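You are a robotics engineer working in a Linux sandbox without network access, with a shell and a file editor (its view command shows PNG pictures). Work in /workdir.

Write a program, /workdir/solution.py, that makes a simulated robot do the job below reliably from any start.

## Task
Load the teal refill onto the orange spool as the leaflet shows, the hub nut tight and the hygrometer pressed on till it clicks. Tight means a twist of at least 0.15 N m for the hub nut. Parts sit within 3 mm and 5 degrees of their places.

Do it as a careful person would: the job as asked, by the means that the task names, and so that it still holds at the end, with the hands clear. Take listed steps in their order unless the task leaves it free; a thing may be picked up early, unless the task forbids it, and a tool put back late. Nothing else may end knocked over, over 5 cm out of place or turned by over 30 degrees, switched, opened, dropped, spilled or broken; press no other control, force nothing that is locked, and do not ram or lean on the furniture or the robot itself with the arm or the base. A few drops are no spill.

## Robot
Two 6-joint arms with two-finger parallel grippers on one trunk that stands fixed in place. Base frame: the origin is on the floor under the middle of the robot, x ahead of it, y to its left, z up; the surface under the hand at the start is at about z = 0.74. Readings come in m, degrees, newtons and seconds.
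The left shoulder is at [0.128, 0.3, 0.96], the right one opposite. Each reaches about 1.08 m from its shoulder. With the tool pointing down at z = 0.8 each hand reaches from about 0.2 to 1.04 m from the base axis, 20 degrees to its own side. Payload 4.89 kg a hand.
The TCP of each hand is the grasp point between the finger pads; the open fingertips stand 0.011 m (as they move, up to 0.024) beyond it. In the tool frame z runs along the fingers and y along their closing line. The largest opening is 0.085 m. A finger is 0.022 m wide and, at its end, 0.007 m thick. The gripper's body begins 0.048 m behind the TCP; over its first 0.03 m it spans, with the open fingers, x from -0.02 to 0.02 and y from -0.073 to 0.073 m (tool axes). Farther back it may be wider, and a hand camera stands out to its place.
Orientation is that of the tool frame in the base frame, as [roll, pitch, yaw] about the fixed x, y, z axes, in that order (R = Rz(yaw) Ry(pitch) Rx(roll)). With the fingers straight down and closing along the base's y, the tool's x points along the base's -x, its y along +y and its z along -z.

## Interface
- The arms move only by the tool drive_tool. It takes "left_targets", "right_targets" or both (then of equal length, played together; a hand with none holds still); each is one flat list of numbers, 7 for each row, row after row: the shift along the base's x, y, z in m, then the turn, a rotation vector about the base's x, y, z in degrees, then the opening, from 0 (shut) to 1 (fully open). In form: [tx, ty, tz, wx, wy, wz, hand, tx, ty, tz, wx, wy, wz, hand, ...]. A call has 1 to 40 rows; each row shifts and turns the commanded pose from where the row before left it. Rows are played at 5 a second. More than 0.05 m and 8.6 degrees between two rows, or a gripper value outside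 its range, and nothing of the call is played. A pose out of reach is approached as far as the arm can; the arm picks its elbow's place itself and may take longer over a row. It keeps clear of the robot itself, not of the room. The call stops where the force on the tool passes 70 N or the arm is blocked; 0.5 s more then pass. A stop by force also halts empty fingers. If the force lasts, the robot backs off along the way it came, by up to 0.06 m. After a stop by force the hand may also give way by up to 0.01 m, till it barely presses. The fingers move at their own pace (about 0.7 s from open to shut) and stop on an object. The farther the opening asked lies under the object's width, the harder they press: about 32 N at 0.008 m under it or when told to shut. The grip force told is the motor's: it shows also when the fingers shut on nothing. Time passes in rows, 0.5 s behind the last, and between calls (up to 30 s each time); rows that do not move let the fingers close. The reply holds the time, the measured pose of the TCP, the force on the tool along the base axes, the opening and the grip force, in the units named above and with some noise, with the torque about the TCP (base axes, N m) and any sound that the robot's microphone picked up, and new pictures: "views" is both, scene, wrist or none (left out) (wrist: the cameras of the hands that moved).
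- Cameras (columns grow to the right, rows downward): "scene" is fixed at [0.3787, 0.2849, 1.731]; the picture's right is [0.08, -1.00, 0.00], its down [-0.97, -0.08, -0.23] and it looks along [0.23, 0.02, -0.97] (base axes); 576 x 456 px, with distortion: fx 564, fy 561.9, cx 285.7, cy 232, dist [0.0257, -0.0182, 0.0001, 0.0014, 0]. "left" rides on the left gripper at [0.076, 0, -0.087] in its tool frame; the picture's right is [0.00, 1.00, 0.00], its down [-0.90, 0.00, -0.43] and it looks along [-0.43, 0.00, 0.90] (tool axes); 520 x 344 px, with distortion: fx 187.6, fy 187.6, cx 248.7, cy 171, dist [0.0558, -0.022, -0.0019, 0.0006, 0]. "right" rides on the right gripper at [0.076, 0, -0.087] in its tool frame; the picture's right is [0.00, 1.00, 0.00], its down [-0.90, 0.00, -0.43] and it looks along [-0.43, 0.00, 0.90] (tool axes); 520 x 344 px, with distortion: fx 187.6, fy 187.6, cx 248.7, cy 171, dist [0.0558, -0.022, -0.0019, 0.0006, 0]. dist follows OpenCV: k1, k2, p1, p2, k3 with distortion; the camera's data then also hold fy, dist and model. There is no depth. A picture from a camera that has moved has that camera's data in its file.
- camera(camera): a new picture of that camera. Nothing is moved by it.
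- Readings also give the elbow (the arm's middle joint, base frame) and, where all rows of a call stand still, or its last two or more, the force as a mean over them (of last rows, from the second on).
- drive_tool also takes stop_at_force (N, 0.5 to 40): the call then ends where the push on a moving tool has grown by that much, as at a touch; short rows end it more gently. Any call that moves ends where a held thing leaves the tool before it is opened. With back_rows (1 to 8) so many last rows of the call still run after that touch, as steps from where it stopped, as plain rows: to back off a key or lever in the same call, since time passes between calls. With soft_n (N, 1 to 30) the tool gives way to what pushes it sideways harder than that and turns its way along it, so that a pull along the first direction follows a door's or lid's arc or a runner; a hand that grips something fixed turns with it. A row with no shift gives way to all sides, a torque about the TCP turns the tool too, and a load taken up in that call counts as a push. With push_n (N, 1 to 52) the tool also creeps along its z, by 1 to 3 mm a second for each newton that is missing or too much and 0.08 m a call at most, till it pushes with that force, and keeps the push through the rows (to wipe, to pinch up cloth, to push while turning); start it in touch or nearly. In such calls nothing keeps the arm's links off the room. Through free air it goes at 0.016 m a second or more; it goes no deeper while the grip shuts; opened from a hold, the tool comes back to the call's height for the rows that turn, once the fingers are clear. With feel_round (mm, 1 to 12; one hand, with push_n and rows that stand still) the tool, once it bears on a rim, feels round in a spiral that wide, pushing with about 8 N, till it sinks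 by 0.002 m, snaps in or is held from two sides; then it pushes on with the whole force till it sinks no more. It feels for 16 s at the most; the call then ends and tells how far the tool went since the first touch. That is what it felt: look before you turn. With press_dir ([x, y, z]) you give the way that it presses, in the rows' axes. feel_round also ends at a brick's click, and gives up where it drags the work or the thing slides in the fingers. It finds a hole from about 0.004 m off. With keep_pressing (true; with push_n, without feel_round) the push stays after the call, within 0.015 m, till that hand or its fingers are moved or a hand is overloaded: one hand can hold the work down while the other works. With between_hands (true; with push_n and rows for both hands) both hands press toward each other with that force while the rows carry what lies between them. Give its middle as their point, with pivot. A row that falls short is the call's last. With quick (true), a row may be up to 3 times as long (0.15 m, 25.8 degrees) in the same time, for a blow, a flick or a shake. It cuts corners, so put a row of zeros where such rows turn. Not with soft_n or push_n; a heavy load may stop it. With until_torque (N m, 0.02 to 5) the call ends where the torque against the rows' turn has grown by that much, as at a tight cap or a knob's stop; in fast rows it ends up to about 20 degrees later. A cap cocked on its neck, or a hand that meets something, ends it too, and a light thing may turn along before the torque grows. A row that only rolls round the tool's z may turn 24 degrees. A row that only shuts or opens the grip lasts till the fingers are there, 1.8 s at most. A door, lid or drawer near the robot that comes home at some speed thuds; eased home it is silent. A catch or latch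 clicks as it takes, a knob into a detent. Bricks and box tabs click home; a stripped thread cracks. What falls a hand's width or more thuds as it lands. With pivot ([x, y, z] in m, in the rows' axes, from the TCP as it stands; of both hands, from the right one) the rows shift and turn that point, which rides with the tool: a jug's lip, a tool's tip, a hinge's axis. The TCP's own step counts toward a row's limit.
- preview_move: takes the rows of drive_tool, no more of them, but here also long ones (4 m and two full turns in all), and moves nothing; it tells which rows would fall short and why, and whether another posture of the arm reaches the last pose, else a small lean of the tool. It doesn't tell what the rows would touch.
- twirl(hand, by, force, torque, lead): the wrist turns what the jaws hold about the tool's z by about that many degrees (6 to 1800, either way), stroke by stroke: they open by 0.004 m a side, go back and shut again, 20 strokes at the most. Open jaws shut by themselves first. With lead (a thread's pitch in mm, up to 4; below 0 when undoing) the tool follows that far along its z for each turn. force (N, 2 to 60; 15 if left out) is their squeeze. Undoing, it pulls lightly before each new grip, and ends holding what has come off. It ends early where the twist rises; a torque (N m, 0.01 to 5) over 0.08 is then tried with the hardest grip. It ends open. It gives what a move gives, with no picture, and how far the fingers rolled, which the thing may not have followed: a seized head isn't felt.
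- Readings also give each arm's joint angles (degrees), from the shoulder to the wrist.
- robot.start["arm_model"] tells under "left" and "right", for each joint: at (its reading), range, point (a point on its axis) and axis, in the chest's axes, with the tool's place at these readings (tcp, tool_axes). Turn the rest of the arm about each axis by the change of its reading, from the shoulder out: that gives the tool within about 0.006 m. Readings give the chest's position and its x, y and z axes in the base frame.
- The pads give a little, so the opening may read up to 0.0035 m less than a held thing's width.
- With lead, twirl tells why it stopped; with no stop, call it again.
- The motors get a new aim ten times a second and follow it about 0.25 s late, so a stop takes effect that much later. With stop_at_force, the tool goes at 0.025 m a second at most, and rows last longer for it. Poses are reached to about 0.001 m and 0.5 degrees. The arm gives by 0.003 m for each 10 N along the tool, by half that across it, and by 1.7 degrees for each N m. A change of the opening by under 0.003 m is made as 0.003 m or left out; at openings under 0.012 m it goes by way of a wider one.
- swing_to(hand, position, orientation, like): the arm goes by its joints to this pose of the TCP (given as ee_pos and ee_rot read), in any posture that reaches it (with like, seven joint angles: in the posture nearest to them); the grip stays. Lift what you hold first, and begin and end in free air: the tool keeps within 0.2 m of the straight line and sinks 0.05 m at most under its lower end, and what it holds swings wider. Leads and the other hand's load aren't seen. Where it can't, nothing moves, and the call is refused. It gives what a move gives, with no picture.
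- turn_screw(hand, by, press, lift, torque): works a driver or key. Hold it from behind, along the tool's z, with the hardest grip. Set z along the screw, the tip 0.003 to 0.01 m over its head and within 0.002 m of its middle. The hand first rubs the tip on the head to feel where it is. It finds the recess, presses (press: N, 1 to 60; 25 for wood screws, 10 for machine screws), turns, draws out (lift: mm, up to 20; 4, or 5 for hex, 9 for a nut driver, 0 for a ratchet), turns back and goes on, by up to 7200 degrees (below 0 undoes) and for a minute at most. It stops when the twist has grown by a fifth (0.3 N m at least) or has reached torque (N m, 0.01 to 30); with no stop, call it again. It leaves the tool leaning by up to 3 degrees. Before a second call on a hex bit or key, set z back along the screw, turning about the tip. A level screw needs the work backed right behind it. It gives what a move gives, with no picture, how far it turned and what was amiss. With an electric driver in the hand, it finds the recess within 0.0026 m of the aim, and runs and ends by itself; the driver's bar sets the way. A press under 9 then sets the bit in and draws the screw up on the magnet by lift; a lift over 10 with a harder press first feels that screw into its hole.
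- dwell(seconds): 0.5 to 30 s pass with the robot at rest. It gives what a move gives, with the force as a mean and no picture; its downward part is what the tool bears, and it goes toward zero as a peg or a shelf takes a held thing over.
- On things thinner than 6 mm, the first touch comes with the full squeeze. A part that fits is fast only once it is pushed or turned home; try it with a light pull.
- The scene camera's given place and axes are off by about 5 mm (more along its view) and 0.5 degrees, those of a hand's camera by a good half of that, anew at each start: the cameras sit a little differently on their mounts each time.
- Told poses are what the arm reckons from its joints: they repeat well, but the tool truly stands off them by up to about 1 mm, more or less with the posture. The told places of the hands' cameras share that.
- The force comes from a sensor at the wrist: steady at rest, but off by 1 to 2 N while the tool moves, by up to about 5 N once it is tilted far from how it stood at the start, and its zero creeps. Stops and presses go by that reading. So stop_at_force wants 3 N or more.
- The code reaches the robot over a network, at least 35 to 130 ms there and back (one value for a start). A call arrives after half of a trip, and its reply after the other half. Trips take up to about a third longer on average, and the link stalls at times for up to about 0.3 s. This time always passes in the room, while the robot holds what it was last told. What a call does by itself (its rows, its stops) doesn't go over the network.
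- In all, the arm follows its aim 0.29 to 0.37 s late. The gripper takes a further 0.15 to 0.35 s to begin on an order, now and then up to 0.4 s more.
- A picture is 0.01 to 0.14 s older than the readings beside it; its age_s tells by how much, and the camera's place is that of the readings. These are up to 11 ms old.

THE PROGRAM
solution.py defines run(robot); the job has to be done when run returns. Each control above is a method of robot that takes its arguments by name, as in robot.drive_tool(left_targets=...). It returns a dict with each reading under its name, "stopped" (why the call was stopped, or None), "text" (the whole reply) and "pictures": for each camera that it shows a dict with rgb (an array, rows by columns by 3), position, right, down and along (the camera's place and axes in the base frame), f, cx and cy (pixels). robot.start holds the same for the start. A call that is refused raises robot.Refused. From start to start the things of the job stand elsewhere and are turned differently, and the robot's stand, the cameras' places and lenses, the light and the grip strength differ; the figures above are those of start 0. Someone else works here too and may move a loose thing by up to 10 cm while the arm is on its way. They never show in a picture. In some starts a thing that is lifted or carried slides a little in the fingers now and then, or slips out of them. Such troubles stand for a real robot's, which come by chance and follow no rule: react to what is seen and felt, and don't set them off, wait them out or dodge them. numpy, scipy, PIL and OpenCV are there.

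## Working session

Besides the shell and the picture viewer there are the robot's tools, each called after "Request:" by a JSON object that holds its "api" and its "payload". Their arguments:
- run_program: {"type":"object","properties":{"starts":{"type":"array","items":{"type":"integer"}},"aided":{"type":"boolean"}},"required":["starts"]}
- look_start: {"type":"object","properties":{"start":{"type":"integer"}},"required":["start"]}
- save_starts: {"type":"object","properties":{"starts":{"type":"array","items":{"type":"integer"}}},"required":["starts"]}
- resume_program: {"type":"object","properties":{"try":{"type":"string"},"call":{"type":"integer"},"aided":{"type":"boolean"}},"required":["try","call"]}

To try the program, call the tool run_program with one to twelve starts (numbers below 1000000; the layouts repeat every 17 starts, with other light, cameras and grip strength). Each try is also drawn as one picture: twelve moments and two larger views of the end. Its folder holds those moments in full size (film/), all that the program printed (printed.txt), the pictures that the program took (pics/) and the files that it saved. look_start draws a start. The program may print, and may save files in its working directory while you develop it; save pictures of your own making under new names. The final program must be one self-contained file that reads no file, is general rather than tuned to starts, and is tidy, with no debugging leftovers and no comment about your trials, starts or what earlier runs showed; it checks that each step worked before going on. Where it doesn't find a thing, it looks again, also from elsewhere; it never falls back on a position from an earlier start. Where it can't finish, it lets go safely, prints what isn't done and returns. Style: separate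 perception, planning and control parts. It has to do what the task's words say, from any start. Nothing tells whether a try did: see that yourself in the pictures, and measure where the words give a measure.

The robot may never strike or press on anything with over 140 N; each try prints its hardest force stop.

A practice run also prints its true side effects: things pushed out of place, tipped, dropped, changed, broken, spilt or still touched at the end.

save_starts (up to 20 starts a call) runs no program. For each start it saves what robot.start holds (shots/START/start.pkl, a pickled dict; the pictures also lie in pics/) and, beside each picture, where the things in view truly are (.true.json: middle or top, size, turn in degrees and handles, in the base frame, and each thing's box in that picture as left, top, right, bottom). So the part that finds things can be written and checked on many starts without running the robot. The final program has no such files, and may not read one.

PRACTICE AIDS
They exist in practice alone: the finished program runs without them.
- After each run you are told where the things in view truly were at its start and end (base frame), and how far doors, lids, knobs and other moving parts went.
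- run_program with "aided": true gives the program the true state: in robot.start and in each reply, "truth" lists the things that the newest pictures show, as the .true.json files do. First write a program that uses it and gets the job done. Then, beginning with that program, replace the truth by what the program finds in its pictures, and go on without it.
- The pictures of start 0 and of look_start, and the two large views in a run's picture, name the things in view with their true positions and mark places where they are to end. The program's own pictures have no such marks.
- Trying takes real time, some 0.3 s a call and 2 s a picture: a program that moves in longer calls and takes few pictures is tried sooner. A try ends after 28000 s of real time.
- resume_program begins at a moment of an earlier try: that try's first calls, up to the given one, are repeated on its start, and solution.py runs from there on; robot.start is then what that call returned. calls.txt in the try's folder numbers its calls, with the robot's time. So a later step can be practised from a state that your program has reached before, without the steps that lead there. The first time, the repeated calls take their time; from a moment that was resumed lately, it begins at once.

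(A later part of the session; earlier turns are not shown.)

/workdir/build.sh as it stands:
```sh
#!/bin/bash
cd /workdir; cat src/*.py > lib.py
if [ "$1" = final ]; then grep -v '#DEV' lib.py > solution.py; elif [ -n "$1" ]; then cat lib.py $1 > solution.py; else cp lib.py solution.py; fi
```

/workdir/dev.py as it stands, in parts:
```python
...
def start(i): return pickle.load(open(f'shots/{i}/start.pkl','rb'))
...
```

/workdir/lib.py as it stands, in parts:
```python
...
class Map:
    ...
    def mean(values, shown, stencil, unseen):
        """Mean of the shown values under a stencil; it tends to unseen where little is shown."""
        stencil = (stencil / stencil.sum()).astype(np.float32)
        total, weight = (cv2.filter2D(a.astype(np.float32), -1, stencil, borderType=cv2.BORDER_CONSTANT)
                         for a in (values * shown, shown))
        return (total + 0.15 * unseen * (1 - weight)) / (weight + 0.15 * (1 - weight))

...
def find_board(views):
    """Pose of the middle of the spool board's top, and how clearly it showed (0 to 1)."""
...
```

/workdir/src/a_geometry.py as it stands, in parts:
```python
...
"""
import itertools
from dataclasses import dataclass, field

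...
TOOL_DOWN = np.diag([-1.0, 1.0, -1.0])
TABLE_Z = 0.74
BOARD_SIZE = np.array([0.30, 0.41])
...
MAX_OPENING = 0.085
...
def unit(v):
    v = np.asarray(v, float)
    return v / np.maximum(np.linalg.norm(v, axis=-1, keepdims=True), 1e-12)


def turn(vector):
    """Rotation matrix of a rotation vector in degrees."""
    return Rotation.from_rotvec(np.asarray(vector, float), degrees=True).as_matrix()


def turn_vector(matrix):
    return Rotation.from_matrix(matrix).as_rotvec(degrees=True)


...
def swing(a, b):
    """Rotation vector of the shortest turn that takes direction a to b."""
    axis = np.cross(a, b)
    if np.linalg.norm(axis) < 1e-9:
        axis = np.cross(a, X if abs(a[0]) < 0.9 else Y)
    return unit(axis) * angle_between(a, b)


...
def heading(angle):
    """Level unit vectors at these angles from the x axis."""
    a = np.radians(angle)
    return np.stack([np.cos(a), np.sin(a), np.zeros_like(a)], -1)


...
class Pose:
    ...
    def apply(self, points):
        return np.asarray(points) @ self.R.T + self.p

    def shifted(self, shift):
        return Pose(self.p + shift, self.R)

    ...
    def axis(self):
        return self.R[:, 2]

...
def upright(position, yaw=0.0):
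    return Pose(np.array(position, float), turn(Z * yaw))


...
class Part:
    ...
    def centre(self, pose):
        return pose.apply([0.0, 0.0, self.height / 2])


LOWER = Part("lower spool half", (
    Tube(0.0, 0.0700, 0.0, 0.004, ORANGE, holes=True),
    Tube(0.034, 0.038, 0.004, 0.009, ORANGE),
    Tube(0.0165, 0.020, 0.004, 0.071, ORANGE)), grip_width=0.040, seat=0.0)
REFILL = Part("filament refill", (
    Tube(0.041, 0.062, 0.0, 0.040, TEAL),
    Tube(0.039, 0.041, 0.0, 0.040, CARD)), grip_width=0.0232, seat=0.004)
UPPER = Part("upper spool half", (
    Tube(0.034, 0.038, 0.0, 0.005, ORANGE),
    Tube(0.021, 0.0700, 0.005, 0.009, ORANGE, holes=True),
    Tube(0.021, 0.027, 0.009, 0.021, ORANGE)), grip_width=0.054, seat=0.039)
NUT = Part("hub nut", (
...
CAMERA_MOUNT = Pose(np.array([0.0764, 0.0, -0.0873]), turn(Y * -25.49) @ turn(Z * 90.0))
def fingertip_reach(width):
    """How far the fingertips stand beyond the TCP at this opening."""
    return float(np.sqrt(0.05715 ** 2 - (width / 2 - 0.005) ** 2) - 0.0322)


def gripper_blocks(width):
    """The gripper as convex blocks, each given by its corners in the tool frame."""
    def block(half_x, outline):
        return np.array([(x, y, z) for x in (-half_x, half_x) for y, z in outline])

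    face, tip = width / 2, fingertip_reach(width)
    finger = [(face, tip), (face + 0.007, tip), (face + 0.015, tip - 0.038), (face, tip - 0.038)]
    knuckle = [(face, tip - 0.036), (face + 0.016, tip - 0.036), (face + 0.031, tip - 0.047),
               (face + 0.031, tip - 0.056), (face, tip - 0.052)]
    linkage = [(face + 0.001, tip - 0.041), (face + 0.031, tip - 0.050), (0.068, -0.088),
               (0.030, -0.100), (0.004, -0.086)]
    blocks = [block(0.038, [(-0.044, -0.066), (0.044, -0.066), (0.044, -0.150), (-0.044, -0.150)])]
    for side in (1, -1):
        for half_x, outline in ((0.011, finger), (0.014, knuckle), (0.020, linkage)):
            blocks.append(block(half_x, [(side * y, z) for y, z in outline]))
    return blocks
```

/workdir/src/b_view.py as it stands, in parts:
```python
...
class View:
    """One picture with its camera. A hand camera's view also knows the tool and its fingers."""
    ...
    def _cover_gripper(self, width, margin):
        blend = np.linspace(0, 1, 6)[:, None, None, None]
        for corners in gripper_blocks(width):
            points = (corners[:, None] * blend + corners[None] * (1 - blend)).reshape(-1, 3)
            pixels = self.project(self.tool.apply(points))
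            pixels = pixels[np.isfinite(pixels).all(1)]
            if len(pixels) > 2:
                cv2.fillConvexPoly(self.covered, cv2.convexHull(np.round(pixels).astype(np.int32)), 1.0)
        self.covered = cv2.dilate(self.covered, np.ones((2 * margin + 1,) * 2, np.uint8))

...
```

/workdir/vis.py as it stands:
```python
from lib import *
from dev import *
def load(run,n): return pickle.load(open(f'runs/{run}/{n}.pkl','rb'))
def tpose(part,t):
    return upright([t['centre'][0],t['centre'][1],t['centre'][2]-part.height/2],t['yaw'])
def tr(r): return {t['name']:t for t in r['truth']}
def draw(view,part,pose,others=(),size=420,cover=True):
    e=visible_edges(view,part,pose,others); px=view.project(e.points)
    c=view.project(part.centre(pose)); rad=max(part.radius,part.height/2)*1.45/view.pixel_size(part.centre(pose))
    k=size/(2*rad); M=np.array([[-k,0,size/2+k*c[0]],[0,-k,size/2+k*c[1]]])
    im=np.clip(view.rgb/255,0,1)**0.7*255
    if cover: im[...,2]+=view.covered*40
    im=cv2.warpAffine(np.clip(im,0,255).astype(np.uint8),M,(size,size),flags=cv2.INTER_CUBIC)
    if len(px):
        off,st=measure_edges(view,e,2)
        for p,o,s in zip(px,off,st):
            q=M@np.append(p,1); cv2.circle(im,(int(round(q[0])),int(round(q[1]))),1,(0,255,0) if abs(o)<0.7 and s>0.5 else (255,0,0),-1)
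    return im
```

View /workdir/v/a.png

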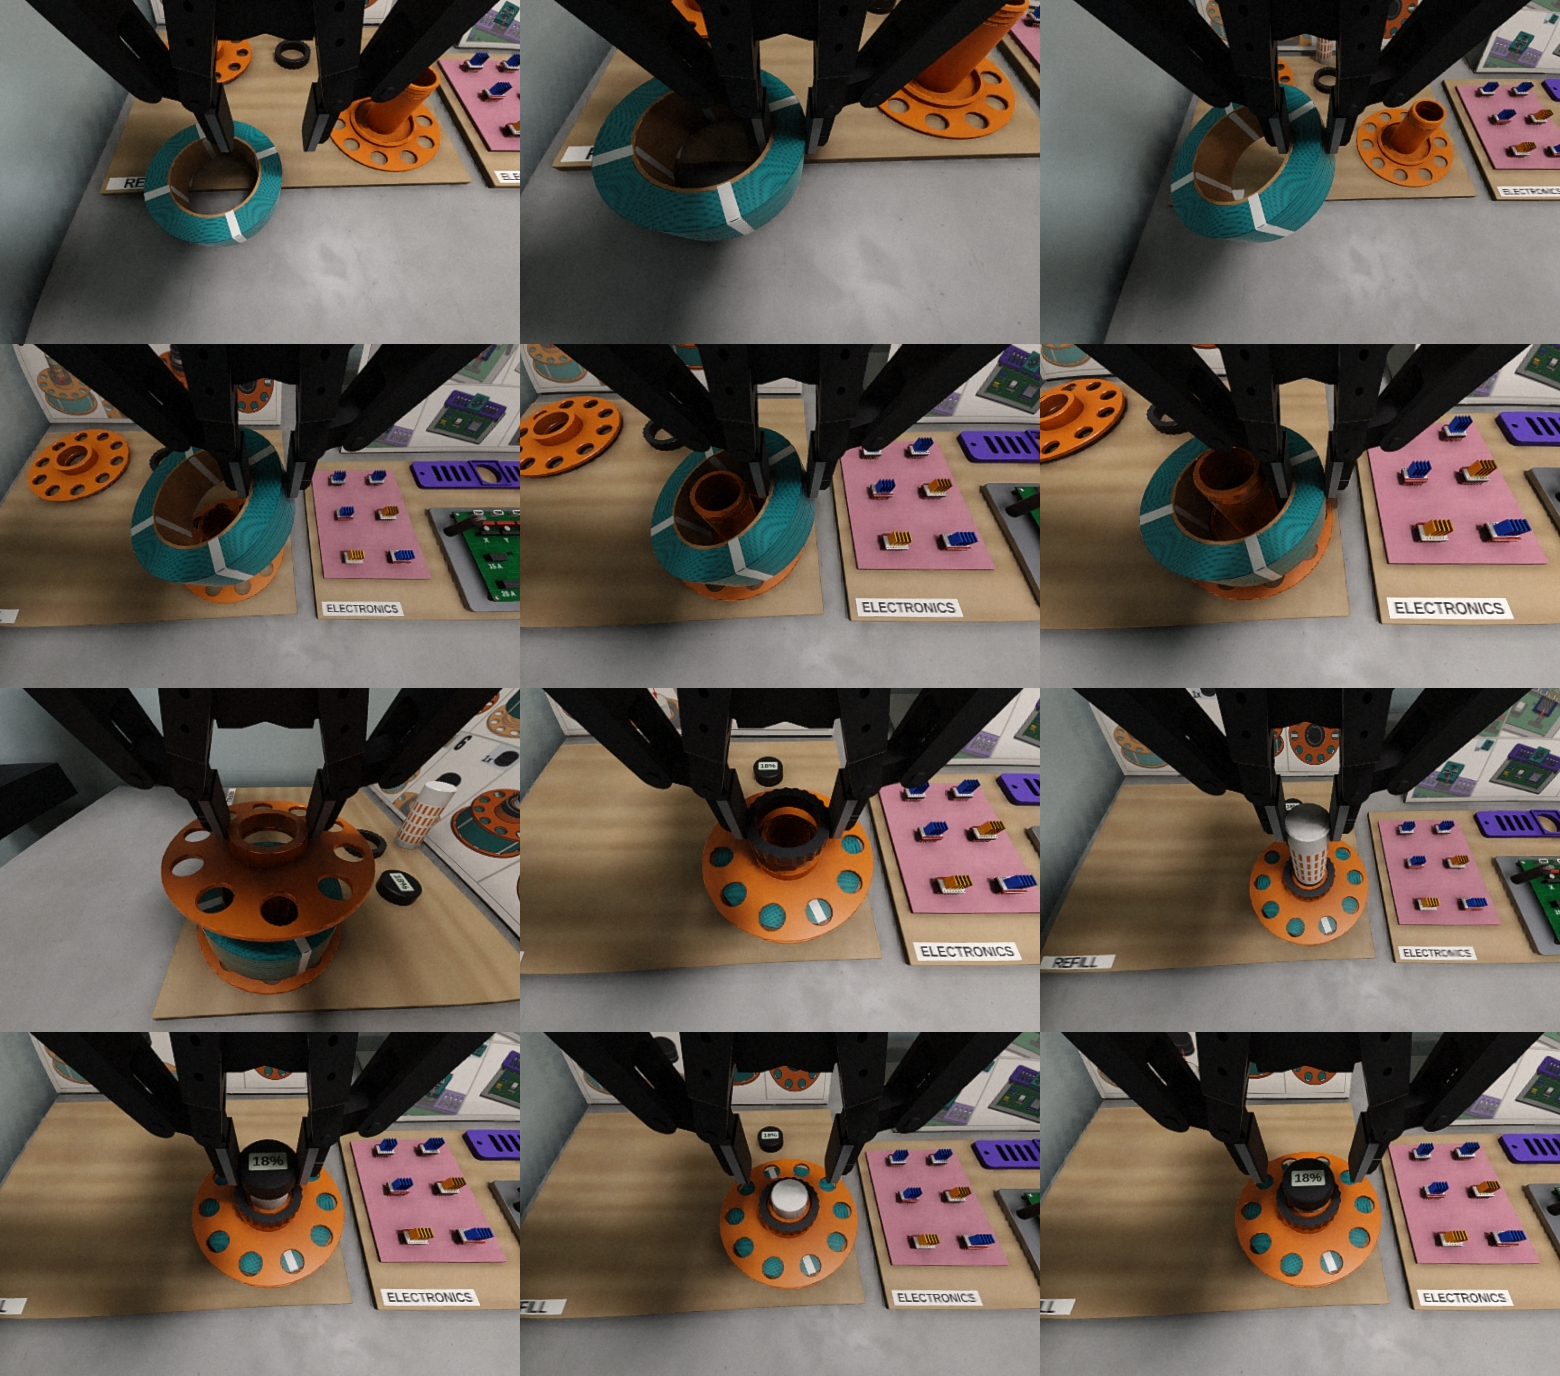

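```bash
cd /workdir && python3 - <<'E'
s=open('src/a_geometry.py').read()
i=s.index('def gripper_blocks')
s=s[:i]+'''@functools.lru_cache(maxsize=None)
def _gripper_blocks(millimetres):
    def block(half_x, outline, spacing):
        corners = np.array(outline + outline[:1])
        rim = np.concatenate([np.linspace(a, b, int(np.linalg.norm(b - a) / spacing) + 1, endpoint=False)
                              for a, b in zip(corners, corners[1:])])
        return np.concatenate([np.c_[np.full(len(rim), x), rim] for x in np.linspace(-half_x, half_x, 5)])

    face, tip = millimetres / 2000, fingertip_reach(millimetres / 1000)
    finger = [(face, tip), (face + 0.007, tip), (face + 0.015, tip - 0.038), (face, tip - 0.038)]
    knuckle = [(face, tip - 0.036), (face + 0.016, tip - 0.036), (face + 0.031, tip - 0.047),
               (face + 0.031, tip - 0.056), (face, tip - 0.052)]
    linkage = [(face + 0.001, tip - 0.041), (face + 0.031, tip - 0.050), (0.068, -0.088),
               (0.030, -0.100), (0.004, -0.086)]
    body = [(-0.044, -0.066), (0.044, -0.066), (0.044, -0.150), (-0.044, -0.150)]
    left = [block(0.011, finger, 0.004), block(0.014, knuckle, 0.004), block(0.020, linkage, 0.01)]
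    return [*left, *(points * [1, -1, 1] for points in left), block(0.038, body, 0.01)]


def gripper_blocks(width):
    """The gripper as convex blocks, each given by points on its surface in the tool frame."""
    return _gripper_blocks(int(round(np.clip(width, 0.0, MAX_OPENING) * 1000)))


def tool_pose(position, yaw=0.0, lean=np.zeros(3)):
    """The tool pointing down, turned about the vertical by yaw, then leant by a rotation vector."""
    return Pose(np.array(position, float), turn(lean) @ turn(Z * yaw) @ TOOL_DOWN)


def tool_angles(tool):
    """Yaw and lean of a tool pose, as tool_pose takes them."""
    return Pose(tool.p, tool.R @ TOOL_DOWN).yaw, swing(Z, -tool.axis)


def tool_path(start, goal, step, turn_step=8.0):
    """Poses after start up to goal. The yaw never passes 180 degrees, where the wrist's range ends."""
    (yaw0, lean0), (yaw1, lean1) = tool_angles(start), tool_angles(goal)
    angle = abs(yaw1 - yaw0) + np.linalg.norm(lean1 - lean0)
    count = max(1, int(np.ceil(max(np.linalg.norm(goal.p - start.p) / step, angle / turn_step))))
    return [tool_pose(start.p + s * (goal.p - start.p), yaw0 + s * (yaw1 - yaw0), lean0 + s * (lean1 - lean0))
            for s in np.arange(1, count + 1) / count]


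'''
s=s.replace('import itertools\n','import functools\nimport itertools\n')
s=s.replace('''        return pose.apply([0.0, 0.0, self.height / 2])
''','''        return pose.apply([0.0, 0.0, self.height / 2])

    def lowest(self, pose):
        """Height of the part's lowest point."""
        rise, slope = pose.axis[2], np.hypot(*pose.axis[:2])
        return pose.p[2] + min(min(t.low * rise, t.high * rise) - t.outer * slope for t in self.tubes)

    def distance(self, pose, points):
        """How far the nearest of these points is from the part."""
        local = (points - pose.p) @ pose.R
        radius, height = np.hypot(local[:, 0], local[:, 1]), local[:, 2]
        return min(np.hypot(np.maximum(np.maximum(t.inner - radius, radius - t.outer), 0),
                            np.maximum(np.maximum(t.low - height, height - t.high), 0)).min() for t in self.tubes)
''')
open('src/a_geometry.py','w').write(s)
s=open('src/b_view.py').read()
s=s.replace('''        blend = np.linspace(0, 1, 6)[:, None, None, None]
        for corners in gripper_blocks(width):
            points = (corners[:, None] * blend + corners[None] * (1 - blend)).reshape(-1, 3)
''','''        for points in gripper_blocks(width):
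''')
open('src/b_view.py','w').write(s)
E
cat > src/e_plan.py <<'E'
# =============================================================================
# Planning
# =============================================================================

CARRY_HEIGHT = 0.852
LEAFLET_SLOPE = 0.46
LEAFLET_TOP = 1.02
MAX_YAW = 142.0
CAMERA_BULK = 0.028


class Scene:
    """What is known of the work place: the board and the last seen pose of each part."""

    def __init__(self, board):
        self.board = board
        self.poses = {}

    def bodies(self, without=None):
        return [(part, pose) for part, pose in self.poses.items() if part is not without]

    def beyond_board(self, points):
        """How far points lie outside the board's outline; negative over the board."""
        local = (np.asarray(points) - self.board.p) @ self.board.R
        return (np.abs(local[..., :2]) - BOARD_SIZE / 2).max(-1)

    def ground(self, points, margin=0.0):
        return np.where(self.beyond_board(points) < margin, self.board.p[2], TABLE_Z)

    @property
    def wall(self):
        """The wall stands just left of the board's leftmost corner."""
        return self.board.p[1] + np.abs(self.board.R[1, :2]) @ BOARD_SIZE / 2

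    def intrusion(self, points, radius):
        """How far balls reach out of the free room: leaflets lean behind and right of the board."""
        local = (points - self.board.p) @ self.board.R
        lean = LEAFLET_SLOPE * local[:, 2]
        behind = local[:, 0] + radius - BOARD_SIZE[0] / 2 - 0.015 - lean
        beside = np.minimum(radius - local[:, 1] - BOARD_SIZE[1] / 2 - 0.07, local[:, 0] + radius - lean + 0.05)
        return np.maximum(np.minimum(np.maximum(behind, beside), LEAFLET_TOP + radius - points[:, 2]), 0.0)

    def seat(self, part, yaw=0.0):
        """Where a part belongs on the spool."""
        return self.poses[LOWER] @ upright(Z * part.seat, yaw)


class ArmShape:
    """Where the wrist of the left arm stands for a tool pose."""

    def __init__(self, start):
        model = start["arm_model"]["left"]
        points = np.array(model["point"]) + start["chest position"]
        tcp, across = np.array(model["tcp"]) + start["chest position"], np.array(model["axis"][1])
        tool_axis = np.array(model["tool_axes"])[:, 2]
        self.shoulder = points[0]
        self.tool_length = (tcp - points[5]) @ tool_axis
        self.tool_offset = (points[0] - points[5]) @ across
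        self.elbow_offset = (points[4] - points[5]) @ across
        self.wrist_length = np.linalg.norm(tcp - self.tool_length * tool_axis - points[5])
        self.reach = sum(np.linalg.norm(np.cross(points[b] - points[a], across)) for a, b in ((1, 3), (3, 4)))

    def balls(self, tool):
        """Centres and radii of balls around the wrist, or None where the arm cannot take the pose."""
        wrist = tool.p - self.tool_length * tool.axis
        away = wrist - self.shoulder
        span = np.hypot(away[0], away[1])
        if span < self.tool_offset + 0.08:
            return None
        bearing = np.degrees(np.arctan2(away[1], away[0]) + np.arcsin(self.tool_offset / span))
        across = heading(bearing + 90)
        link = unit(np.cross(tool.axis, across))
        joint = wrist - self.wrist_length * link
        forearm_end = joint + self.elbow_offset * across
        roll = np.degrees(np.arctan2(tool.R[:, 1] @ link, -tool.R[:, 0] @ link))
        if abs(roll) > 166 or np.linalg.norm(forearm_end - self.shoulder) > self.reach - 0.01:
            return None
        centres = [tool.apply(-0.18 * Z), wrist, wrist - 0.025 * tool.axis, joint, forearm_end + 0.03 * across]
        return np.array(centres), np.array([0.045, 0.05, 0.05, 0.055, 0.04])


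class Planner:
    def __init__(self, scene, arm):
        self.scene, self.arm = scene, arm

    def room_cost(self, tool, width):
        """Cost of a tool pose for nearing the wall, the leaflets and the table; inf where it is barred."""
        balls = self.arm.balls(tool)
        if balls is None or abs(tool_angles(tool)[0]) > MAX_YAW:
            return np.inf
        hand = tool.apply(np.concatenate(gripper_blocks(width))[::3])
        points = np.concatenate([hand, [tool.apply(CAMERA_MOUNT.p)], balls[0]])
        radii = np.concatenate([np.zeros(len(hand)), [CAMERA_BULK], balls[1]])
        to_wall = self.scene.wall - (points[:, 1] + radii).max()
        to_ground = (points[:, 2] - radii - self.scene.ground(points, 0.003)).min()
        if to_wall < 0 or to_ground < 0.001:
            return np.inf
        intrusion = np.sort(self.scene.intrusion(points, radii))
        return 20 * max(0.0, 0.012 - to_wall) + 30 * intrusion[-1] + 30 * intrusion.mean()

    def part_gap(self, tool, width, without):
        """Smallest distance from the hand to any part but one."""
        hand, camera = tool.apply(np.concatenate(gripper_blocks(width))), tool.apply([CAMERA_MOUNT.p])
        return min((min(part.distance(pose, hand), part.distance(pose, camera) - CAMERA_BULK)
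                    for part, pose in self.scene.bodies(without)
                    if np.linalg.norm(pose.p - tool.p) < part.radius + 0.2), default=1.0)

    def viewpoint(self, target, yaw=0.0, distance=0.12):
        """A tool pose that shows target clear of the fingers, drawn back from wall and leaflets."""
        tool = tool_pose(target + Z * distance + 0.03 * heading(yaw), yaw)
        tool.p[2] = max(tool.p[2], CARRY_HEIGHT + fingertip_reach(0.0))
        home = self.home(tool)
        return next((t for t in [tool, *tool_path(tool, home, 0.01)] if self.room_cost(t, MAX_OPENING) < 0.01), home)

    def home(self, tool):
        """The same orientation at a place where the hand can turn freely."""
        place = self.scene.board.apply([-0.10, -0.09, 0.0])
        return Pose(np.array([place[0], place[1], tool.p[2]]), tool.R)

    def route(self, start, goal, width, load=None):
        """Corners of a way that rises, crosses above all parts and ends over goal. A load is (part, grip)."""
        def lowest(tool):
            hand = tool.apply(np.concatenate(gripper_blocks(width)))[:, 2].min()
            camera = tool.apply(CAMERA_MOUNT.p)[2] - CAMERA_BULK
            return min(hand, camera, load[0].lowest(tool @ load[1]) if load else np.inf)

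        level = max(CARRY_HEIGHT + t.p[2] - lowest(t) for t in [start, *tool_path(start, goal, 1.0, 15.0)])
        ends = [t.shifted(Z * max(0.0, level - t.p[2])) for t in (start, goal)]
        allowed = max(self.room_cost(t, width) for t in ends) + 0.1
        if all(self.room_cost(t, width) <= allowed for t in tool_path(*ends, 0.04, 20.0)):
            return ends
        return [ends[0], self.home(ends[0]), self.home(ends[1]), ends[1]]


E
cat > src/f_control.py <<'E'
# =============================================================================
# Control
# =============================================================================

class Setback(Exception):
    """A step did not go as planned; it may be tried again."""


class Hand:
    """One arm with its gripper, driven by absolute tool poses."""

    def __init__(self, robot, side):
        self.robot, self.side = robot, side
        self.reply = robot.start
        self.opening = min(self.width, MAX_OPENING)

    def reading(self, name):
        return np.array(self.reply[f"{self.side}_{name}"], float)

    @property
    def pose(self):
        return Pose(self.reading("ee_pos"), Rotation.from_euler("xyz", self.reading("ee_rot"), degrees=True).as_matrix())

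    @property
    def width(self):
        return float(self.reading("width"))

    def heard(self, *sounds):
        return any(sound in line for line in self.reply["text"].splitlines() if "heard" in line for sound in sounds)

    def drive(self, rows, **options):
        """Play rows of shift and turn. Returns whether a touch that the options ask for ended them."""
        rows = [[*map(float, row), self.opening / MAX_OPENING] for row in rows]
        for first in range(0, len(rows), 40):
            targets = [value for row in rows[first:first + 40] for value in row]
            try:
                self.reply = self.robot.drive_tool(**{f"{self.side}_targets": targets}, **options)
            except self.robot.Refused as refusal:
                raise Setback(f"a move was refused: {refusal}") from refusal
            trace(self, options)  #DEV
            stop = self.reply["stopped"]
            if stop and "as was asked" in stop:
                return True
            if stop:
                raise Setback(stop)
        return False

    def _rows(self, goals, step):
        poses = [self.pose]
        for goal in goals:
            poses += tool_path(poses[-1], goal, step)
        return [[*(b.p - a.p), *turn_vector(b.R @ a.R.T)] for a, b in zip(poses, poses[1:])]

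    def move(self, *goals, step=0.04):
        """Go through free air and come to rest."""
        self.drive(self._rows(goals, step) + [np.zeros(6)] * 2)

    def feel(self, goal, force, step=0.003):
        """Go slowly toward goal. Returns whether a touch ended the move."""
        return self.drive(self._rows([goal], step), stop_at_force=force)

    def set_opening(self, opening):
        self.opening = float(np.clip(opening, 0.0, MAX_OPENING))
        self.drive([np.zeros(6)] * 2)

    def picture(self):
        return self.robot.camera(camera=self.side)["pictures"][self.side]


E
cat > src/z_dev.py <<'E'
import pickle  #DEV
def trace(hand, options):  #DEV
    r = hand.reply; s = hand.side  #DEV
    extra = [l[:150] for l in r['text'].split('\n') if not l.startswith(('clock', 'left_', 'right_', 'chest', 'left joints', 'right joints'))]  #DEV
    with open('trace.txt', 'a') as f: print(r['clock'], s, r[s + '_ee_pos'], r[s + '_ee_rot'], 'F', r[s + '_force'], 'T', r[s + '_ft_torque'], 'w', r[s + '_width'], r[s + '_grip_force'], options, extra, file=f)  #DEV
E
cat > ex.py <<'E'
def run(robot):
    L=Hand(robot,'left'); R=Hand(robot,'right')
    R.move(tool_pose([0.42,-0.25,1.1]))
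    board,c=find_board([View(robot.start['pictures']['scene'])])
    sc=Scene(board); pl=Planner(sc,ArmShape(robot.start))
    out=[]
    for k,xy in enumerate([(-0.06,0.08),(0.08,0.04),(0.10,-0.16),(-0.10,-0.12)]):
        t=pl.viewpoint(board.apply([*xy,0]),0,0.18)
        L.move(*pl.route(L.pose,t,0.085)[1:])
        r=robot.camera(camera='left'); out.append(r)
        print(np.round(t.p,3),end=' ')
    out.append(robot.camera(camera='scene'))
    out.append(dict(pictures={'scene':robot.start['pictures']['scene']},truth=robot.start['truth']))
    pickle.dump(out,open('survey.pkl','wb'))
E
./build.sh ex.py && cat > t6.py <<'E'
from vis import *
for i in (0,6,12):
    s=start(i); a=ArmShape(s); print(vars(a))
    t=Pose(np.array(s['left_ee_pos']),TOOL_DOWN); print(a.balls(t), np.array(s['arm_model']['left']['point'][4:])+[0,0,.96])
for n,run in (('u_over','004_start7'),('cal3','003_start15'),('cal5','003_start15'),('cal8','003_start15')):
    st=load(run,n)['st']; t=Pose(np.array(st['left_ee_pos']),Rotation.from_euler('xyz',st['left_ee_rot'],degrees=True).as_matrix())
    self=a; tool=t
    wrist = tool.p - self.tool_length * tool.axis; away = wrist - self.shoulder; span = np.hypot(away[0], away[1])
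    bearing = np.degrees(np.arctan2(away[1], away[0]) + np.arcsin(self.tool_offset / span)); across = heading(bearing + 90)
    link = unit(np.cross(tool.axis, across))
    print(st['left_joint angles'],bearing,np.degrees(np.arctan2(tool.R[:, 1] @ link, -tool.R[:, 0] @ link)),tool_angles(t))
E
python3 t6.py
```

```text
{'shoulder': array([0.06  , 0.4198, 0.96  ]), 'tool_length': np.float64(0.2422596), 'tool_offset': np.float64(0.13396705), 'elbow_offset': np.float64(0.1269666), 'wrist_length': np.float64(0.09936125697671598), 'reach': np.float64(0.8171689862813794)}
(array([[0.3546    , 0.4336    , 1.2588    ],
       [0.3546    , 0.4336    , 1.3210596 ],
       [0.3546    , 0.4336    , 1.3460596 ],
       [0.26829019, 0.38437322, 1.3210596 ],
       [0.19052386, 0.52072171, 1.3210596 ]]), array([0.045, 0.05 , 0.05 , 0.055, 0.04 ])) [[0.2053 0.4945 1.3208]
 [0.268  0.3841 1.3208]
 [0.3548 0.4335 1.2207]]
{'shoulder': array([0.06  , 0.4199, 0.96  ]), 'tool_length': np.float64(0.24213437999999998), 'tool_offset': np.float64(0.1340074), 'elbow_offset': np.float64(0.12700468), 'wrist_length': np.float64(0.09968746486431265), 'reach': np.float64(0.8168951777306054)}
(array([[0.5163    , 0.5565    , 1.2604    ],
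       [0.5163    , 0.5565    , 1.32253438],
       [0.5163    , 0.5565    , 1.34753438],
       [0.43270112, 0.50219699, 1.32253438],
       [0.34717555, 0.63386265, 1.32253438]]), array([0.045, 0.05 , 0.05 , 0.055, 0.04 ])) [[0.3633 0.6085 1.3226]
 [0.4325 0.502  1.3226]
 [0.5163 0.5564 1.2225]]
{'shoulder': array([0.06  , 0.4199, 0.9601]), 'tool_length': np.float64(0.24208686), 'tool_offset': np.float64(0.13396475), 'elbow_offset': np.float64(0.12695009), 'wrist_length': np.float64(0.09982548001468208), 'reach': np.float64(0.8169640724112004)}
(array([[0.5125    , 0.4466    , 1.2045    ],
       [0.5125    , 0.4466    , 1.26658686],
       [0.5125    , 0.4466    , 1.29158686],
       [0.41903708, 0.41153137, 1.26658686],
       [0.36390061, 0.55847796, 1.26658686]]), array([0.045, 0.05 , 0.05 , 0.055, 0.04 ])) [[0.3744 0.5301 1.2666]
 [0.4189 0.4112 1.2666]
 [0.5125 0.4463 1.1666]]
[15.4, 24.8, 0.0, 103.7, 122.7, 111.2, 106.4] -15.380722064715455 -106.40285007296092 (89.94195742474521, array([21.89979588, -0.30743128,  0.        ]))
[2.1, 8.9, 0.0, 118.7, 127.8, 90.0, 2.1] -2.048580967097349 -2.14857769768928 (0.10000000000000078, array([ 0.00017453, -0.09999985,  0.        ]))
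[2.0, 13.9, 0.0, 121.7, 135.8, 89.9, 141.7] -1.9834025866192204 -141.7835722497876 (139.8, array([-0.12909154, -0.15275921,  0.        ]))
[3.4, 26.8, 0.0, 146.4, 218.2, 92.5, 2.4] -3.3589598115059927 -2.4432562731573237 (0.14152364097668635, array([  0.18983916, -45.09968742,   0.        ]))
```

Request:
{"api": "run_program", "payload": {"starts": [17,18,19,20,21,22,23,24,25], "aided": true}}

```text
start 17: the program ran to its end; ended at 14 s after 10 calls; force stops 0; side effects: none; picture: runs/011_start17/film.png
truly, at the start (base frame, m): lower spool half middle [0.586, 0.221, 0.784], turned 91.0 degrees; filament refill middle [0.48, 0.409, 0.767], turned -12.0 degrees; upper spool half middle [0.727, 0.482, 0.759], turned -90.0 degrees; desiccant pod middle [0.779, 0.1, 0.755], turned -179.0 degrees; hub nut middle [0.725, 0.348, 0.755], turned -90.0 degrees; hygrometer middle [0.787, 0.346, 0.757], turned -178.0 degrees; axis driver middle [0.57, 0.024, 0.766], turned 90.0 degrees; extruder driver middle [0.57, 0.08, 0.766], turned -90.0 degrees; extruder driver middle [0.628, 0.024, 0.766], turned -90.0 degrees; axis driver middle [0.628, 0.08, 0.766], turned 90.0 degrees; axis driver middle [0.686, 0.024, 0.766], turned -90.0 degrees; axis driver middle [0.686, 0.08, 0.766], turned -90.0 degrees; control board middle [0.576, -0.152, 0.776], turned -90.0 degrees; electronics board middle [0.618, -0.152, 0.749], turned -90.0 degrees; spool board middle [0.653, 0.37, 0.744], turned -90.0 degrees; fan bridge middle [0.7, -0.152, 0.755], turned -90.0 degrees
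truly, at the end (base frame, m): lower spool half middle [0.586, 0.221, 0.784], turned 91.0 degrees; filament refill middle [0.48, 0.409, 0.767], turned -12.0 degrees; upper spool half middle [0.727, 0.482, 0.759], turned -90.0 degrees; desiccant pod middle [0.779, 0.1, 0.755], turned -179.0 degrees; hub nut middle [0.725, 0.348, 0.755], turned -90.0 degrees; hygrometer middle [0.787, 0.346, 0.757], turned -178.0 degrees; spool board middle [0.653, 0.37, 0.744], turned -90.0 degrees; extruder driver middle [0.57, 0.08, 0.766], turned -90.0 degrees; axis driver middle [0.628, 0.08, 0.766], turned 90.0 degrees; axis driver middle [0.686, 0.08, 0.766], turned -90.0 degrees; axis driver middle [0.57, 0.024, 0.766], turned 90.0 degrees; extruder driver middle [0.628, 0.024, 0.766], turned -90.0 degrees; axis driver middle [0.686, 0.024, 0.766], turned -90.0 degrees; spool leaflet middle [0.922, 0.37, 0.873], turned -90.0 degrees; computer module middle [0.56, -0.324, 0.765], turned -90.0 degrees; control board middle [0.576, -0.152, 0.776], turned -90.0 degrees
[0.598 0.387 0.929] [0.714 0.379 0.929] [0.784 0.21  0.929] [0.584 0.25  0.929]

start 18: the program ran to its end; ended at 13 s after 10 calls; force stops 0; side effects: none; picture: runs/011_start18/film.png
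truly, at the start (base frame, m): lower spool half middle [0.482, 0.237, 0.784], turned -91.0 degrees; filament refill middle [0.423, 0.419, 0.769], turned -103.0 degrees; upper spool half middle [0.625, 0.472, 0.759], turned -91.0 degrees; desiccant pod middle [0.682, 0.266, 0.791], turned -97.0 degrees; hub nut middle [0.621, 0.338, 0.755], turned -91.0 degrees; hygrometer middle [0.629, 0.175, 0.757], turned -105.0 degrees; axis driver middle [0.57, 0.024, 0.766], turned 90.0 degrees; extruder driver middle [0.628, 0.024, 0.766], turned -90.0 degrees; extruder driver middle [0.57, 0.08, 0.766], turned -90.0 degrees; axis driver middle [0.628, 0.08, 0.766], turned 90.0 degrees; axis driver middle [0.686, 0.024, 0.766], turned -90.0 degrees; axis driver middle [0.686, 0.08, 0.766], turned -90.0 degrees; control board middle [0.576, -0.152, 0.776], turned -90.0 degrees; electronics board middle [0.618, -0.152, 0.749], turned -90.0 degrees; fan bridge middle [0.7, -0.152, 0.755], turned -90.0 degrees; spool board middle [0.549, 0.361, 0.744], turned -91.0 degrees
truly, at the end (base frame, m): lower spool half middle [0.482, 0.237, 0.784], turned -91.0 degrees; filament refill middle [0.423, 0.419, 0.769], turned -103.0 degrees; upper spool half middle [0.625, 0.472, 0.759], turned -91.0 degrees; desiccant pod middle [0.682, 0.266, 0.791], turned -97.0 degrees; hub nut middle [0.621, 0.338, 0.755], turned -91.0 degrees; hygrometer middle [0.629, 0.175, 0.757], turned -105.0 degrees; spool board middle [0.549, 0.361, 0.744], turned -91.0 degrees; extruder driver middle [0.57, 0.08, 0.766], turned -90.0 degrees; axis driver middle [0.628, 0.08, 0.766], turned 90.0 degrees; axis driver middle [0.57, 0.024, 0.766], turned 90.0 degrees; axis driver middle [0.686, 0.08,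 0.766], turned -90.0 degrees; extruder driver middle [0.628, 0.024, 0.766], turned -90.0 degrees; axis driver middle [0.686, 0.024, 0.766], turned -90.0 degrees; computer module middle [0.56, -0.324, 0.765], turned -90.0 degrees; control board middle [0.576, -0.152, 0.776], turned -90.0 degrees; radio module middle [0.56, -0.398, 0.763], turned -90.0 degrees
[0.49  0.381 0.929] [0.614 0.378 0.929] [0.676 0.204 0.929] [0.476 0.244 0.929]

start 19: the program ran to its end; ended at 15 s after 10 calls; force stops 0; side effects: none; picture: runs/011_start19/film.png
truly, at the start (base frame, m): lower spool half middle [0.459, 0.259, 0.784], turned -106.0 degrees; filament refill middle [0.473, 0.454, 0.769], turned 114.0 degrees; upper spool half middle [0.677, 0.482, 0.759], turned -90.0 degrees; desiccant pod middle [0.575, 0.222, 0.791], turned 3.0 degrees; hub nut middle [0.675, 0.348, 0.755], turned -90.0 degrees; hygrometer middle [0.688, 0.161, 0.756], turned 97.0 degrees; extruder driver middle [0.578, 0.024, 0.766], turned -90.0 degrees; axis driver middle [0.52, 0.024, 0.766], turned 90.0 degrees; axis driver middle [0.636, 0.024, 0.766], turned -90.0 degrees; axis driver middle [0.578, 0.08, 0.766], turned 90.0 degrees; extruder driver middle [0.52, 0.08, 0.766], turned -90.0 degrees; axis driver middle [0.636, 0.08, 0.766], turned -90.0 degrees; control board middle [0.526, -0.152, 0.776], turned -90.0 degrees; electronics board middle [0.568, -0.152, 0.749], turned -90.0 degrees; fan bridge middle [0.65, -0.152, 0.755], turned -90.0 degrees; control board leaflet middle [0.802, -0.152, 0.873], turned -90.0 degrees
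truly, at the end (base frame, m): lower spool half middle [0.459, 0.259, 0.784], turned -106.0 degrees; filament refill middle [0.473, 0.454, 0.769], turned 114.0 degrees; upper spool half middle [0.677, 0.482, 0.759], turned -90.0 degrees; desiccant pod middle [0.575, 0.222, 0.791], turned 3.0 degrees; hub nut middle [0.675, 0.348, 0.755], turned -90.0 degrees; hygrometer middle [0.688, 0.161, 0.756], turned 97.0 degrees; spool board middle [0.603, 0.37, 0.744], turned -90.0 degrees; extruder driver middle [0.52, 0.08, 0.766], turned -90.0 degrees; axis driver middle [0.578, 0.08, 0.766], turned 90.0 degrees; axis driver middle [0.636, 0.08, 0.766], turned -90.0 degrees; axis driver middle [0.52, 0.024, 0.766], turned 90.0 degrees; extruder driver middle [0.578, 0.024, 0.766], turned -90.0 degrees; axis driver middle [0.636, 0.024, 0.766], turned -90.0 degrees; computer module middle [0.51, -0.324, 0.765], turned -90.0 degrees; spool leaflet middle [0.872, 0.37, 0.873], turned -90.0 degrees; blade fuse middle [0.57, -0.302, 0.761], turned -90.0 degrees
[0.544 0.387 0.929] [0.668 0.384 0.929] [0.73  0.21  0.929] [0.53  0.25  0.929]

start 20: the program ran to its end; ended at 14 s after 10 calls; force stops 0; side effects: none; picture: runs/011_start20/film.png
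truly, at the start (base frame, m): lower spool half middle [0.425, 0.219, 0.784], turned -2.0 degrees; filament refill middle [0.432, 0.417, 0.769], turned -109.0 degrees; upper spool half middle [0.631, 0.49, 0.759], turned 55.0 degrees; desiccant pod middle [0.656, 0.174, 0.791], turned 2.0 degrees; hub nut middle [0.626, 0.335, 0.755], turned -95.0 degrees; hygrometer middle [0.602, 0.263, 0.757], turned 107.0 degrees; extruder driver middle [0.52, 0.08, 0.766], turned -90.0 degrees; axis driver middle [0.52, 0.024, 0.766], turned 90.0 degrees; axis driver middle [0.578, 0.08, 0.766], turned 90.0 degrees; extruder driver middle [0.578, 0.024, 0.766], turned -90.0 degrees; axis driver middle [0.636, 0.08, 0.766], turned -90.0 degrees; axis driver middle [0.636, 0.024, 0.766], turned -90.0 degrees; control board middle [0.526, -0.152, 0.776], turned -90.0 degrees; electronics board middle [0.568, -0.152, 0.749], turned -90.0 degrees; spool board middle [0.557, 0.363, 0.744], turned -95.0 degrees; fan bridge middle [0.65, -0.152, 0.755], turned -90.0 degrees
truly, at the end (base frame, m): lower spool half middle [0.425, 0.219, 0.784], turned -2.0 degrees; filament refill middle [0.432, 0.417, 0.769], turned -109.0 degrees; upper spool half middle [0.631, 0.49, 0.759], turned 55.0 degrees; desiccant pod middle [0.656, 0.174, 0.791], turned 2.0 degrees; hub nut middle [0.626, 0.335, 0.755], turned -95.0 degrees; hygrometer middle [0.602, 0.263, 0.757], turned 107.0 degrees; spool board middle [0.557, 0.363, 0.744], turned -95.0 degrees; extruder driver middle [0.52, 0.08, 0.766], turned -90.0 degrees; axis driver middle [0.578, 0.08, 0.766], turned 90.0 degrees; axis driver middle [0.52, 0.024, 0.766], turned 90.0 degrees; axis driver middle [0.636, 0.08, 0.766], turned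 -90.0 degrees; extruder driver middle [0.578, 0.024, 0.766], turned -90.0 degrees; axis driver middle [0.636, 0.024, 0.766], turned -90.0 degrees; computer module middle [0.51, -0.324, 0.765], turned -90.0 degrees; blade fuse middle [0.57, -0.302, 0.761], turned -90.0 degrees; control board middle [0.526, -0.152, 0.776], turned -90.0 degrees
[0.505 0.394 0.929] [0.659 0.389 0.929] [0.671 0.193 0.929] [0.475 0.25  0.929]

start 21: the program ran to its end; ended at 14 s after 10 calls; force stops 0; side effects: none; picture: runs/011_start21/film.png
truly, at the start (base frame, m): lower spool half middle [0.511, 0.25, 0.784], turned -153.0 degrees; filament refill middle [0.541, 0.419, 0.769], turned -91.0 degrees; upper spool half middle [0.705, 0.472, 0.759], turned -92.0 degrees; desiccant pod middle [0.695, 0.277, 0.791], turned -120.0 degrees; hub nut middle [0.682, 0.346, 0.755], turned 8.0 degrees; hygrometer middle [0.762, 0.189, 0.757], turned 178.0 degrees; axis driver middle [0.57, 0.024, 0.766], turned 90.0 degrees; extruder driver middle [0.57, 0.08, 0.766], turned -90.0 degrees; extruder driver middle [0.628, 0.024, 0.766], turned -90.0 degrees; axis driver middle [0.628, 0.08, 0.766], turned 90.0 degrees; axis driver middle [0.686, 0.024, 0.766], turned -90.0 degrees; axis driver middle [0.686, 0.08, 0.766], turned -90.0 degrees; control board middle [0.576, -0.152, 0.776], turned -90.0 degrees; electronics board middle [0.618, -0.152, 0.749], turned -90.0 degrees; fan bridge middle [0.7, -0.152, 0.755], turned -90.0 degrees; control board leaflet middle [0.852, -0.152, 0.873], turned -90.0 degrees
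truly, at the end (base frame, m): lower spool half middle [0.511, 0.25, 0.784], turned -153.0 degrees; filament refill middle [0.541, 0.419, 0.769], turned -91.0 degrees; upper spool half middle [0.705, 0.472, 0.759], turned -92.0 degrees; desiccant pod middle [0.695, 0.277, 0.791], turned -120.0 degrees; hub nut middle [0.682, 0.346, 0.755], turned 8.0 degrees; hygrometer middle [0.762, 0.189, 0.757], turned 178.0 degrees; extruder driver middle [0.57, 0.08, 0.766], turned -90.0 degrees; axis driver middle [0.628, 0.08, 0.766], turned 90.0 degrees; spool board middle [0.628, 0.363, 0.744], turned -92.0 degrees; axis driver middle [0.686, 0.08, 0.766], turned -90.0 degrees; axis driver middle [0.57, 0.024, 0.766], turned 90.0 degrees; extruder driver middle [0.628, 0.024, 0.766], turned -90.0 degrees; axis driver middle [0.686, 0.024, 0.766], turned -90.0 degrees; computer module middle [0.56, -0.324, 0.765], turned -90.0 degrees; control board middle [0.576, -0.152, 0.776], turned -90.0 degrees; radio module middle [0.56, -0.398, 0.763], turned -90.0 degrees
[0.566 0.369 0.929] [0.689 0.361 0.929] [0.745 0.186 0.929] [0.547 0.233 0.929]

start 22: the program ran to its end; ended at 14 s after 10 calls; force stops 0; side effects: none; picture: runs/011_start22/film.png
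truly, at the start (base frame, m): lower spool half middle [0.526, 0.295, 0.784], turned -90.0 degrees; filament refill middle [0.455, 0.467, 0.769], turned 48.0 degrees; upper spool half middle [0.665, 0.533, 0.759], turned -90.0 degrees; desiccant pod middle [0.682, 0.29, 0.791], turned -175.0 degrees; hub nut middle [0.705, 0.376, 0.755], turned -78.0 degrees; hygrometer middle [0.594, 0.419, 0.757], turned -178.0 degrees; axis driver middle [0.52, 0.074, 0.766], turned 90.0 degrees; extruder driver middle [0.52, 0.13, 0.766], turned -90.0 degrees; extruder driver middle [0.578, 0.074, 0.766], turned -90.0 degrees; axis driver middle [0.578, 0.13, 0.766], turned 90.0 degrees; axis driver middle [0.636, 0.074, 0.766], turned -90.0 degrees; control board middle [0.526, -0.102, 0.776], turned -90.0 degrees; spool board middle [0.591, 0.42, 0.744], turned -90.0 degrees; axis driver middle [0.636, 0.13, 0.766], turned -90.0 degrees; electronics board middle [0.568, -0.102, 0.749], turned -90.0 degrees; fan bridge middle [0.65, -0.102, 0.755], turned -90.0 degrees
truly, at the end (base frame, m): lower spool half middle [0.526, 0.295, 0.784], turned -90.0 degrees; filament refill middle [0.455, 0.467, 0.769], turned 48.0 degrees; upper spool half middle [0.665, 0.533, 0.759], turned -90.0 degrees; desiccant pod middle [0.682, 0.29, 0.791], turned -175.0 degrees; hub nut middle [0.705, 0.376, 0.755], turned -78.0 degrees; hygrometer middle [0.594, 0.419, 0.757], turned -178.0 degrees; spool board middle [0.591, 0.42, 0.744], turned -90.0 degrees; extruder driver middle [0.52, 0.13, 0.766], turned -90.0 degrees; axis driver middle [0.578, 0.13, 0.766], turned 90.0 degrees; axis driver middle [0.636, 0.13, 0.766], turned -90.0 degrees; axis driver middle [0.52, 0.074, 0.766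], turned 90.0 degrees; extruder driver middle [0.578, 0.074, 0.766], turned -90.0 degrees; axis driver middle [0.636, 0.074, 0.766], turned -90.0 degrees; computer module middle [0.51, -0.274, 0.765], turned -90.0 degrees; radio module middle [0.51, -0.348, 0.763], turned -90.0 degrees; spool leaflet middle [0.865, 0.403, 0.873], turned -92.0 degrees
[0.549 0.456 0.929] [0.682 0.445 0.929] [0.727 0.261 0.929] [0.527 0.301 0.929]

start 23: the program ran to its end; ended at 15 s after 10 calls; force stops 0; side effects: none; picture: runs/011_start23/film.png
truly, at the start (base frame, m): lower spool half middle [0.506, 0.336, 0.784], turned -85.0 degrees; filament refill middle [0.429, 0.494, 0.769], turned -107.0 degrees; upper spool half middle [0.625, 0.585, 0.759], turned -85.0 degrees; desiccant pod middle [0.705, 0.33, 0.791], turned -32.0 degrees; hub nut middle [0.615, 0.452, 0.755], turned -167.0 degrees; hygrometer middle [0.69, 0.415, 0.757], turned -93.0 degrees; extruder driver middle [0.578, 0.124, 0.766], turned -90.0 degrees; axis driver middle [0.52, 0.124, 0.766], turned 90.0 degrees; axis driver middle [0.636, 0.124, 0.766], turned -90.0 degrees; axis driver middle [0.578, 0.18, 0.766], turned 90.0 degrees; extruder driver middle [0.52, 0.18, 0.766], turned -90.0 degrees; control board middle [0.526, -0.052, 0.776], turned -90.0 degrees; axis driver middle [0.636, 0.18, 0.766], turned -90.0 degrees; electronics board middle [0.568, -0.052, 0.749], turned -90.0 degrees; fan bridge middle [0.65, -0.052, 0.755], turned -90.0 degrees; spool board middle [0.561, 0.467, 0.744], turned -85.0 degrees
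truly, at the end (base frame, m): lower spool half middle [0.506, 0.336, 0.784], turned -85.0 degrees; filament refill middle [0.429, 0.494, 0.769], turned -107.0 degrees; upper spool half middle [0.625, 0.585, 0.759], turned -85.0 degrees; desiccant pod middle [0.705, 0.33, 0.791], turned -32.0 degrees; hub nut middle [0.615, 0.452, 0.755], turned -167.0 degrees; hygrometer middle [0.69, 0.415, 0.757], turned -93.0 degrees; spool board middle [0.561, 0.467, 0.744], turned -85.0 degrees; extruder driver middle [0.52, 0.18, 0.766], turned -90.0 degrees; axis driver middle [0.578, 0.18, 0.766], turned 90.0 degrees; axis driver middle [0.636, 0.18, 0.766], turned -90.0 degrees; axis driver middle [0.52, 0.124, 0.766], turned 90.0 degrees; extruder driver middle [0.578, 0.124, 0.766], turned -90.0 degrees; axis driver middle [0.636, 0.124, 0.766], turned -90.0 degrees; computer module middle [0.51, -0.224, 0.765], turned -90.0 degrees; radio module middle [0.51, -0.298, 0.763], turned -90.0 degrees; spool leaflet middle [0.846, 0.433, 0.873], turned -91.0 degrees
[0.532 0.548 0.929] [0.674 0.517 0.929] [0.708 0.319 0.929] [0.506 0.345 0.929]

start 24: the program ran to its end; ended at 13 s after 10 calls; force stops 0; side effects: none; picture: runs/011_start24/film.png
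truly, at the start (base frame, m): lower spool half middle [0.59, 0.233, 0.784], turned -88.0 degrees; filament refill middle [0.502, 0.426, 0.769], turned -67.0 degrees; upper spool half middle [0.723, 0.473, 0.759], turned -88.0 degrees; desiccant pod middle [0.79, 0.346, 0.791], turned 100.0 degrees; hub nut middle [0.725, 0.339, 0.755], turned -88.0 degrees; hygrometer middle [0.731, 0.258, 0.757], turned -88.0 degrees; axis driver middle [0.57, 0.024, 0.766], turned 90.0 degrees; extruder driver middle [0.57, 0.08, 0.766], turned -90.0 degrees; extruder driver middle [0.628, 0.024, 0.766], turned -90.0 degrees; axis driver middle [0.628, 0.08, 0.766], turned 90.0 degrees; axis driver middle [0.686, 0.024, 0.766], turned -90.0 degrees; axis driver middle [0.686, 0.08, 0.766], turned -90.0 degrees; spool board middle [0.652, 0.359, 0.744], turned -88.0 degrees; control board middle [0.576, -0.152, 0.776], turned -90.0 degrees; electronics board middle [0.618, -0.152, 0.749], turned -90.0 degrees; fan bridge middle [0.7, -0.152, 0.755], turned -90.0 degrees
truly, at the end (base frame, m): lower spool half middle [0.59, 0.233, 0.784], turned -88.0 degrees; filament refill middle [0.502, 0.426, 0.769], turned -67.0 degrees; upper spool half middle [0.723, 0.473, 0.759], turned -88.0 degrees; desiccant pod middle [0.79, 0.346, 0.791], turned 100.0 degrees; hub nut middle [0.725, 0.339, 0.755], turned -88.0 degrees; hygrometer middle [0.731, 0.258, 0.757], turned -88.0 degrees; extruder driver middle [0.57, 0.08, 0.766], turned -90.0 degrees; axis driver middle [0.628, 0.08, 0.766], turned 90.0 degrees; axis driver middle [0.686, 0.08, 0.766], turned -90.0 degrees; spool board middle [0.652, 0.359, 0.744], turned -88.0 degrees; axis driver middle [0.57, 0.024, 0.766],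 turned 90.0 degrees; extruder driver middle [0.628, 0.024, 0.766], turned -90.0 degrees; axis driver middle [0.686, 0.024, 0.766], turned -90.0 degrees; spool leaflet middle [0.922, 0.37, 0.873], turned -90.0 degrees; computer module middle [0.56, -0.324, 0.765], turned -90.0 degrees; control board middle [0.576, -0.152, 0.776], turned -90.0 degrees
[0.604 0.361 0.929] [0.719 0.356 0.929] [0.796 0.19  0.929] [0.594 0.223 0.929]

start 25: the program ran to its end; ended at 14 s after 10 calls; force stops 0; side effects: none; picture: runs/011_start25/film.png
truly, at the start (base frame, m): lower spool half middle [0.585, 0.244, 0.784], turned -92.0 degrees; filament refill middle [0.514, 0.419, 0.769], turned 46.0 degrees; upper spool half middle [0.731, 0.477, 0.759], turned -92.0 degrees; desiccant pod middle [0.791, 0.099, 0.757], turned 0.0 degrees; hub nut middle [0.752, 0.348, 0.755], turned -155.0 degrees; hygrometer middle [0.706, 0.244, 0.757], turned -163.0 degrees; axis driver middle [0.57, 0.024, 0.766], turned 90.0 degrees; extruder driver middle [0.628, 0.024, 0.766], turned -90.0 degrees; extruder driver middle [0.57, 0.08, 0.766], turned -90.0 degrees; axis driver middle [0.628, 0.08, 0.766], turned 90.0 degrees; axis driver middle [0.686, 0.024, 0.766], turned -90.0 degrees; axis driver middle [0.686, 0.08, 0.766], turned -90.0 degrees; control board middle [0.576, -0.152, 0.776], turned -90.0 degrees; electronics board middle [0.618, -0.152, 0.749], turned -90.0 degrees; fan bridge middle [0.7, -0.152, 0.755], turned -90.0 degrees; spool board middle [0.654, 0.367, 0.744], turned -92.0 degrees
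truly, at the end (base frame, m): lower spool half middle [0.585, 0.244, 0.784], turned -92.0 degrees; filament refill middle [0.514, 0.419, 0.769], turned 46.0 degrees; upper spool half middle [0.731, 0.477, 0.759], turned -92.0 degrees; desiccant pod middle [0.791, 0.099, 0.757], turned 0.0 degrees; hub nut middle [0.752, 0.348, 0.755], turned -155.0 degrees; hygrometer middle [0.706, 0.244, 0.757], turned -163.0 degrees; spool board middle [0.654, 0.367, 0.744], turned -92.0 degrees; extruder driver middle [0.57, 0.08, 0.766], turned -90.0 degrees; axis driver middle [0.628, 0.08, 0.766], turned 90.0 degrees; axis driver middle [0.686, 0.08, 0.766], turned -90.0 degrees; axis driver middle [0.57, 0.024, 0.766], turned 90.0 degrees; extruder driver middle [0.628, 0.024, 0.766], turned -90.0 degrees; axis driver middle [0.686, 0.024, 0.766], turned -90.0 degrees; spool leaflet middle [0.922, 0.37, 0.873], turned -90.0 degrees; computer module middle [0.56, -0.324, 0.765], turned -90.0 degrees; control board middle [0.576, -0.152, 0.776], turned -90.0 degrees
[0.605 0.392 0.929] [0.728 0.386 0.929] [0.787 0.211 0.929] [0.588 0.255 0.929]
```

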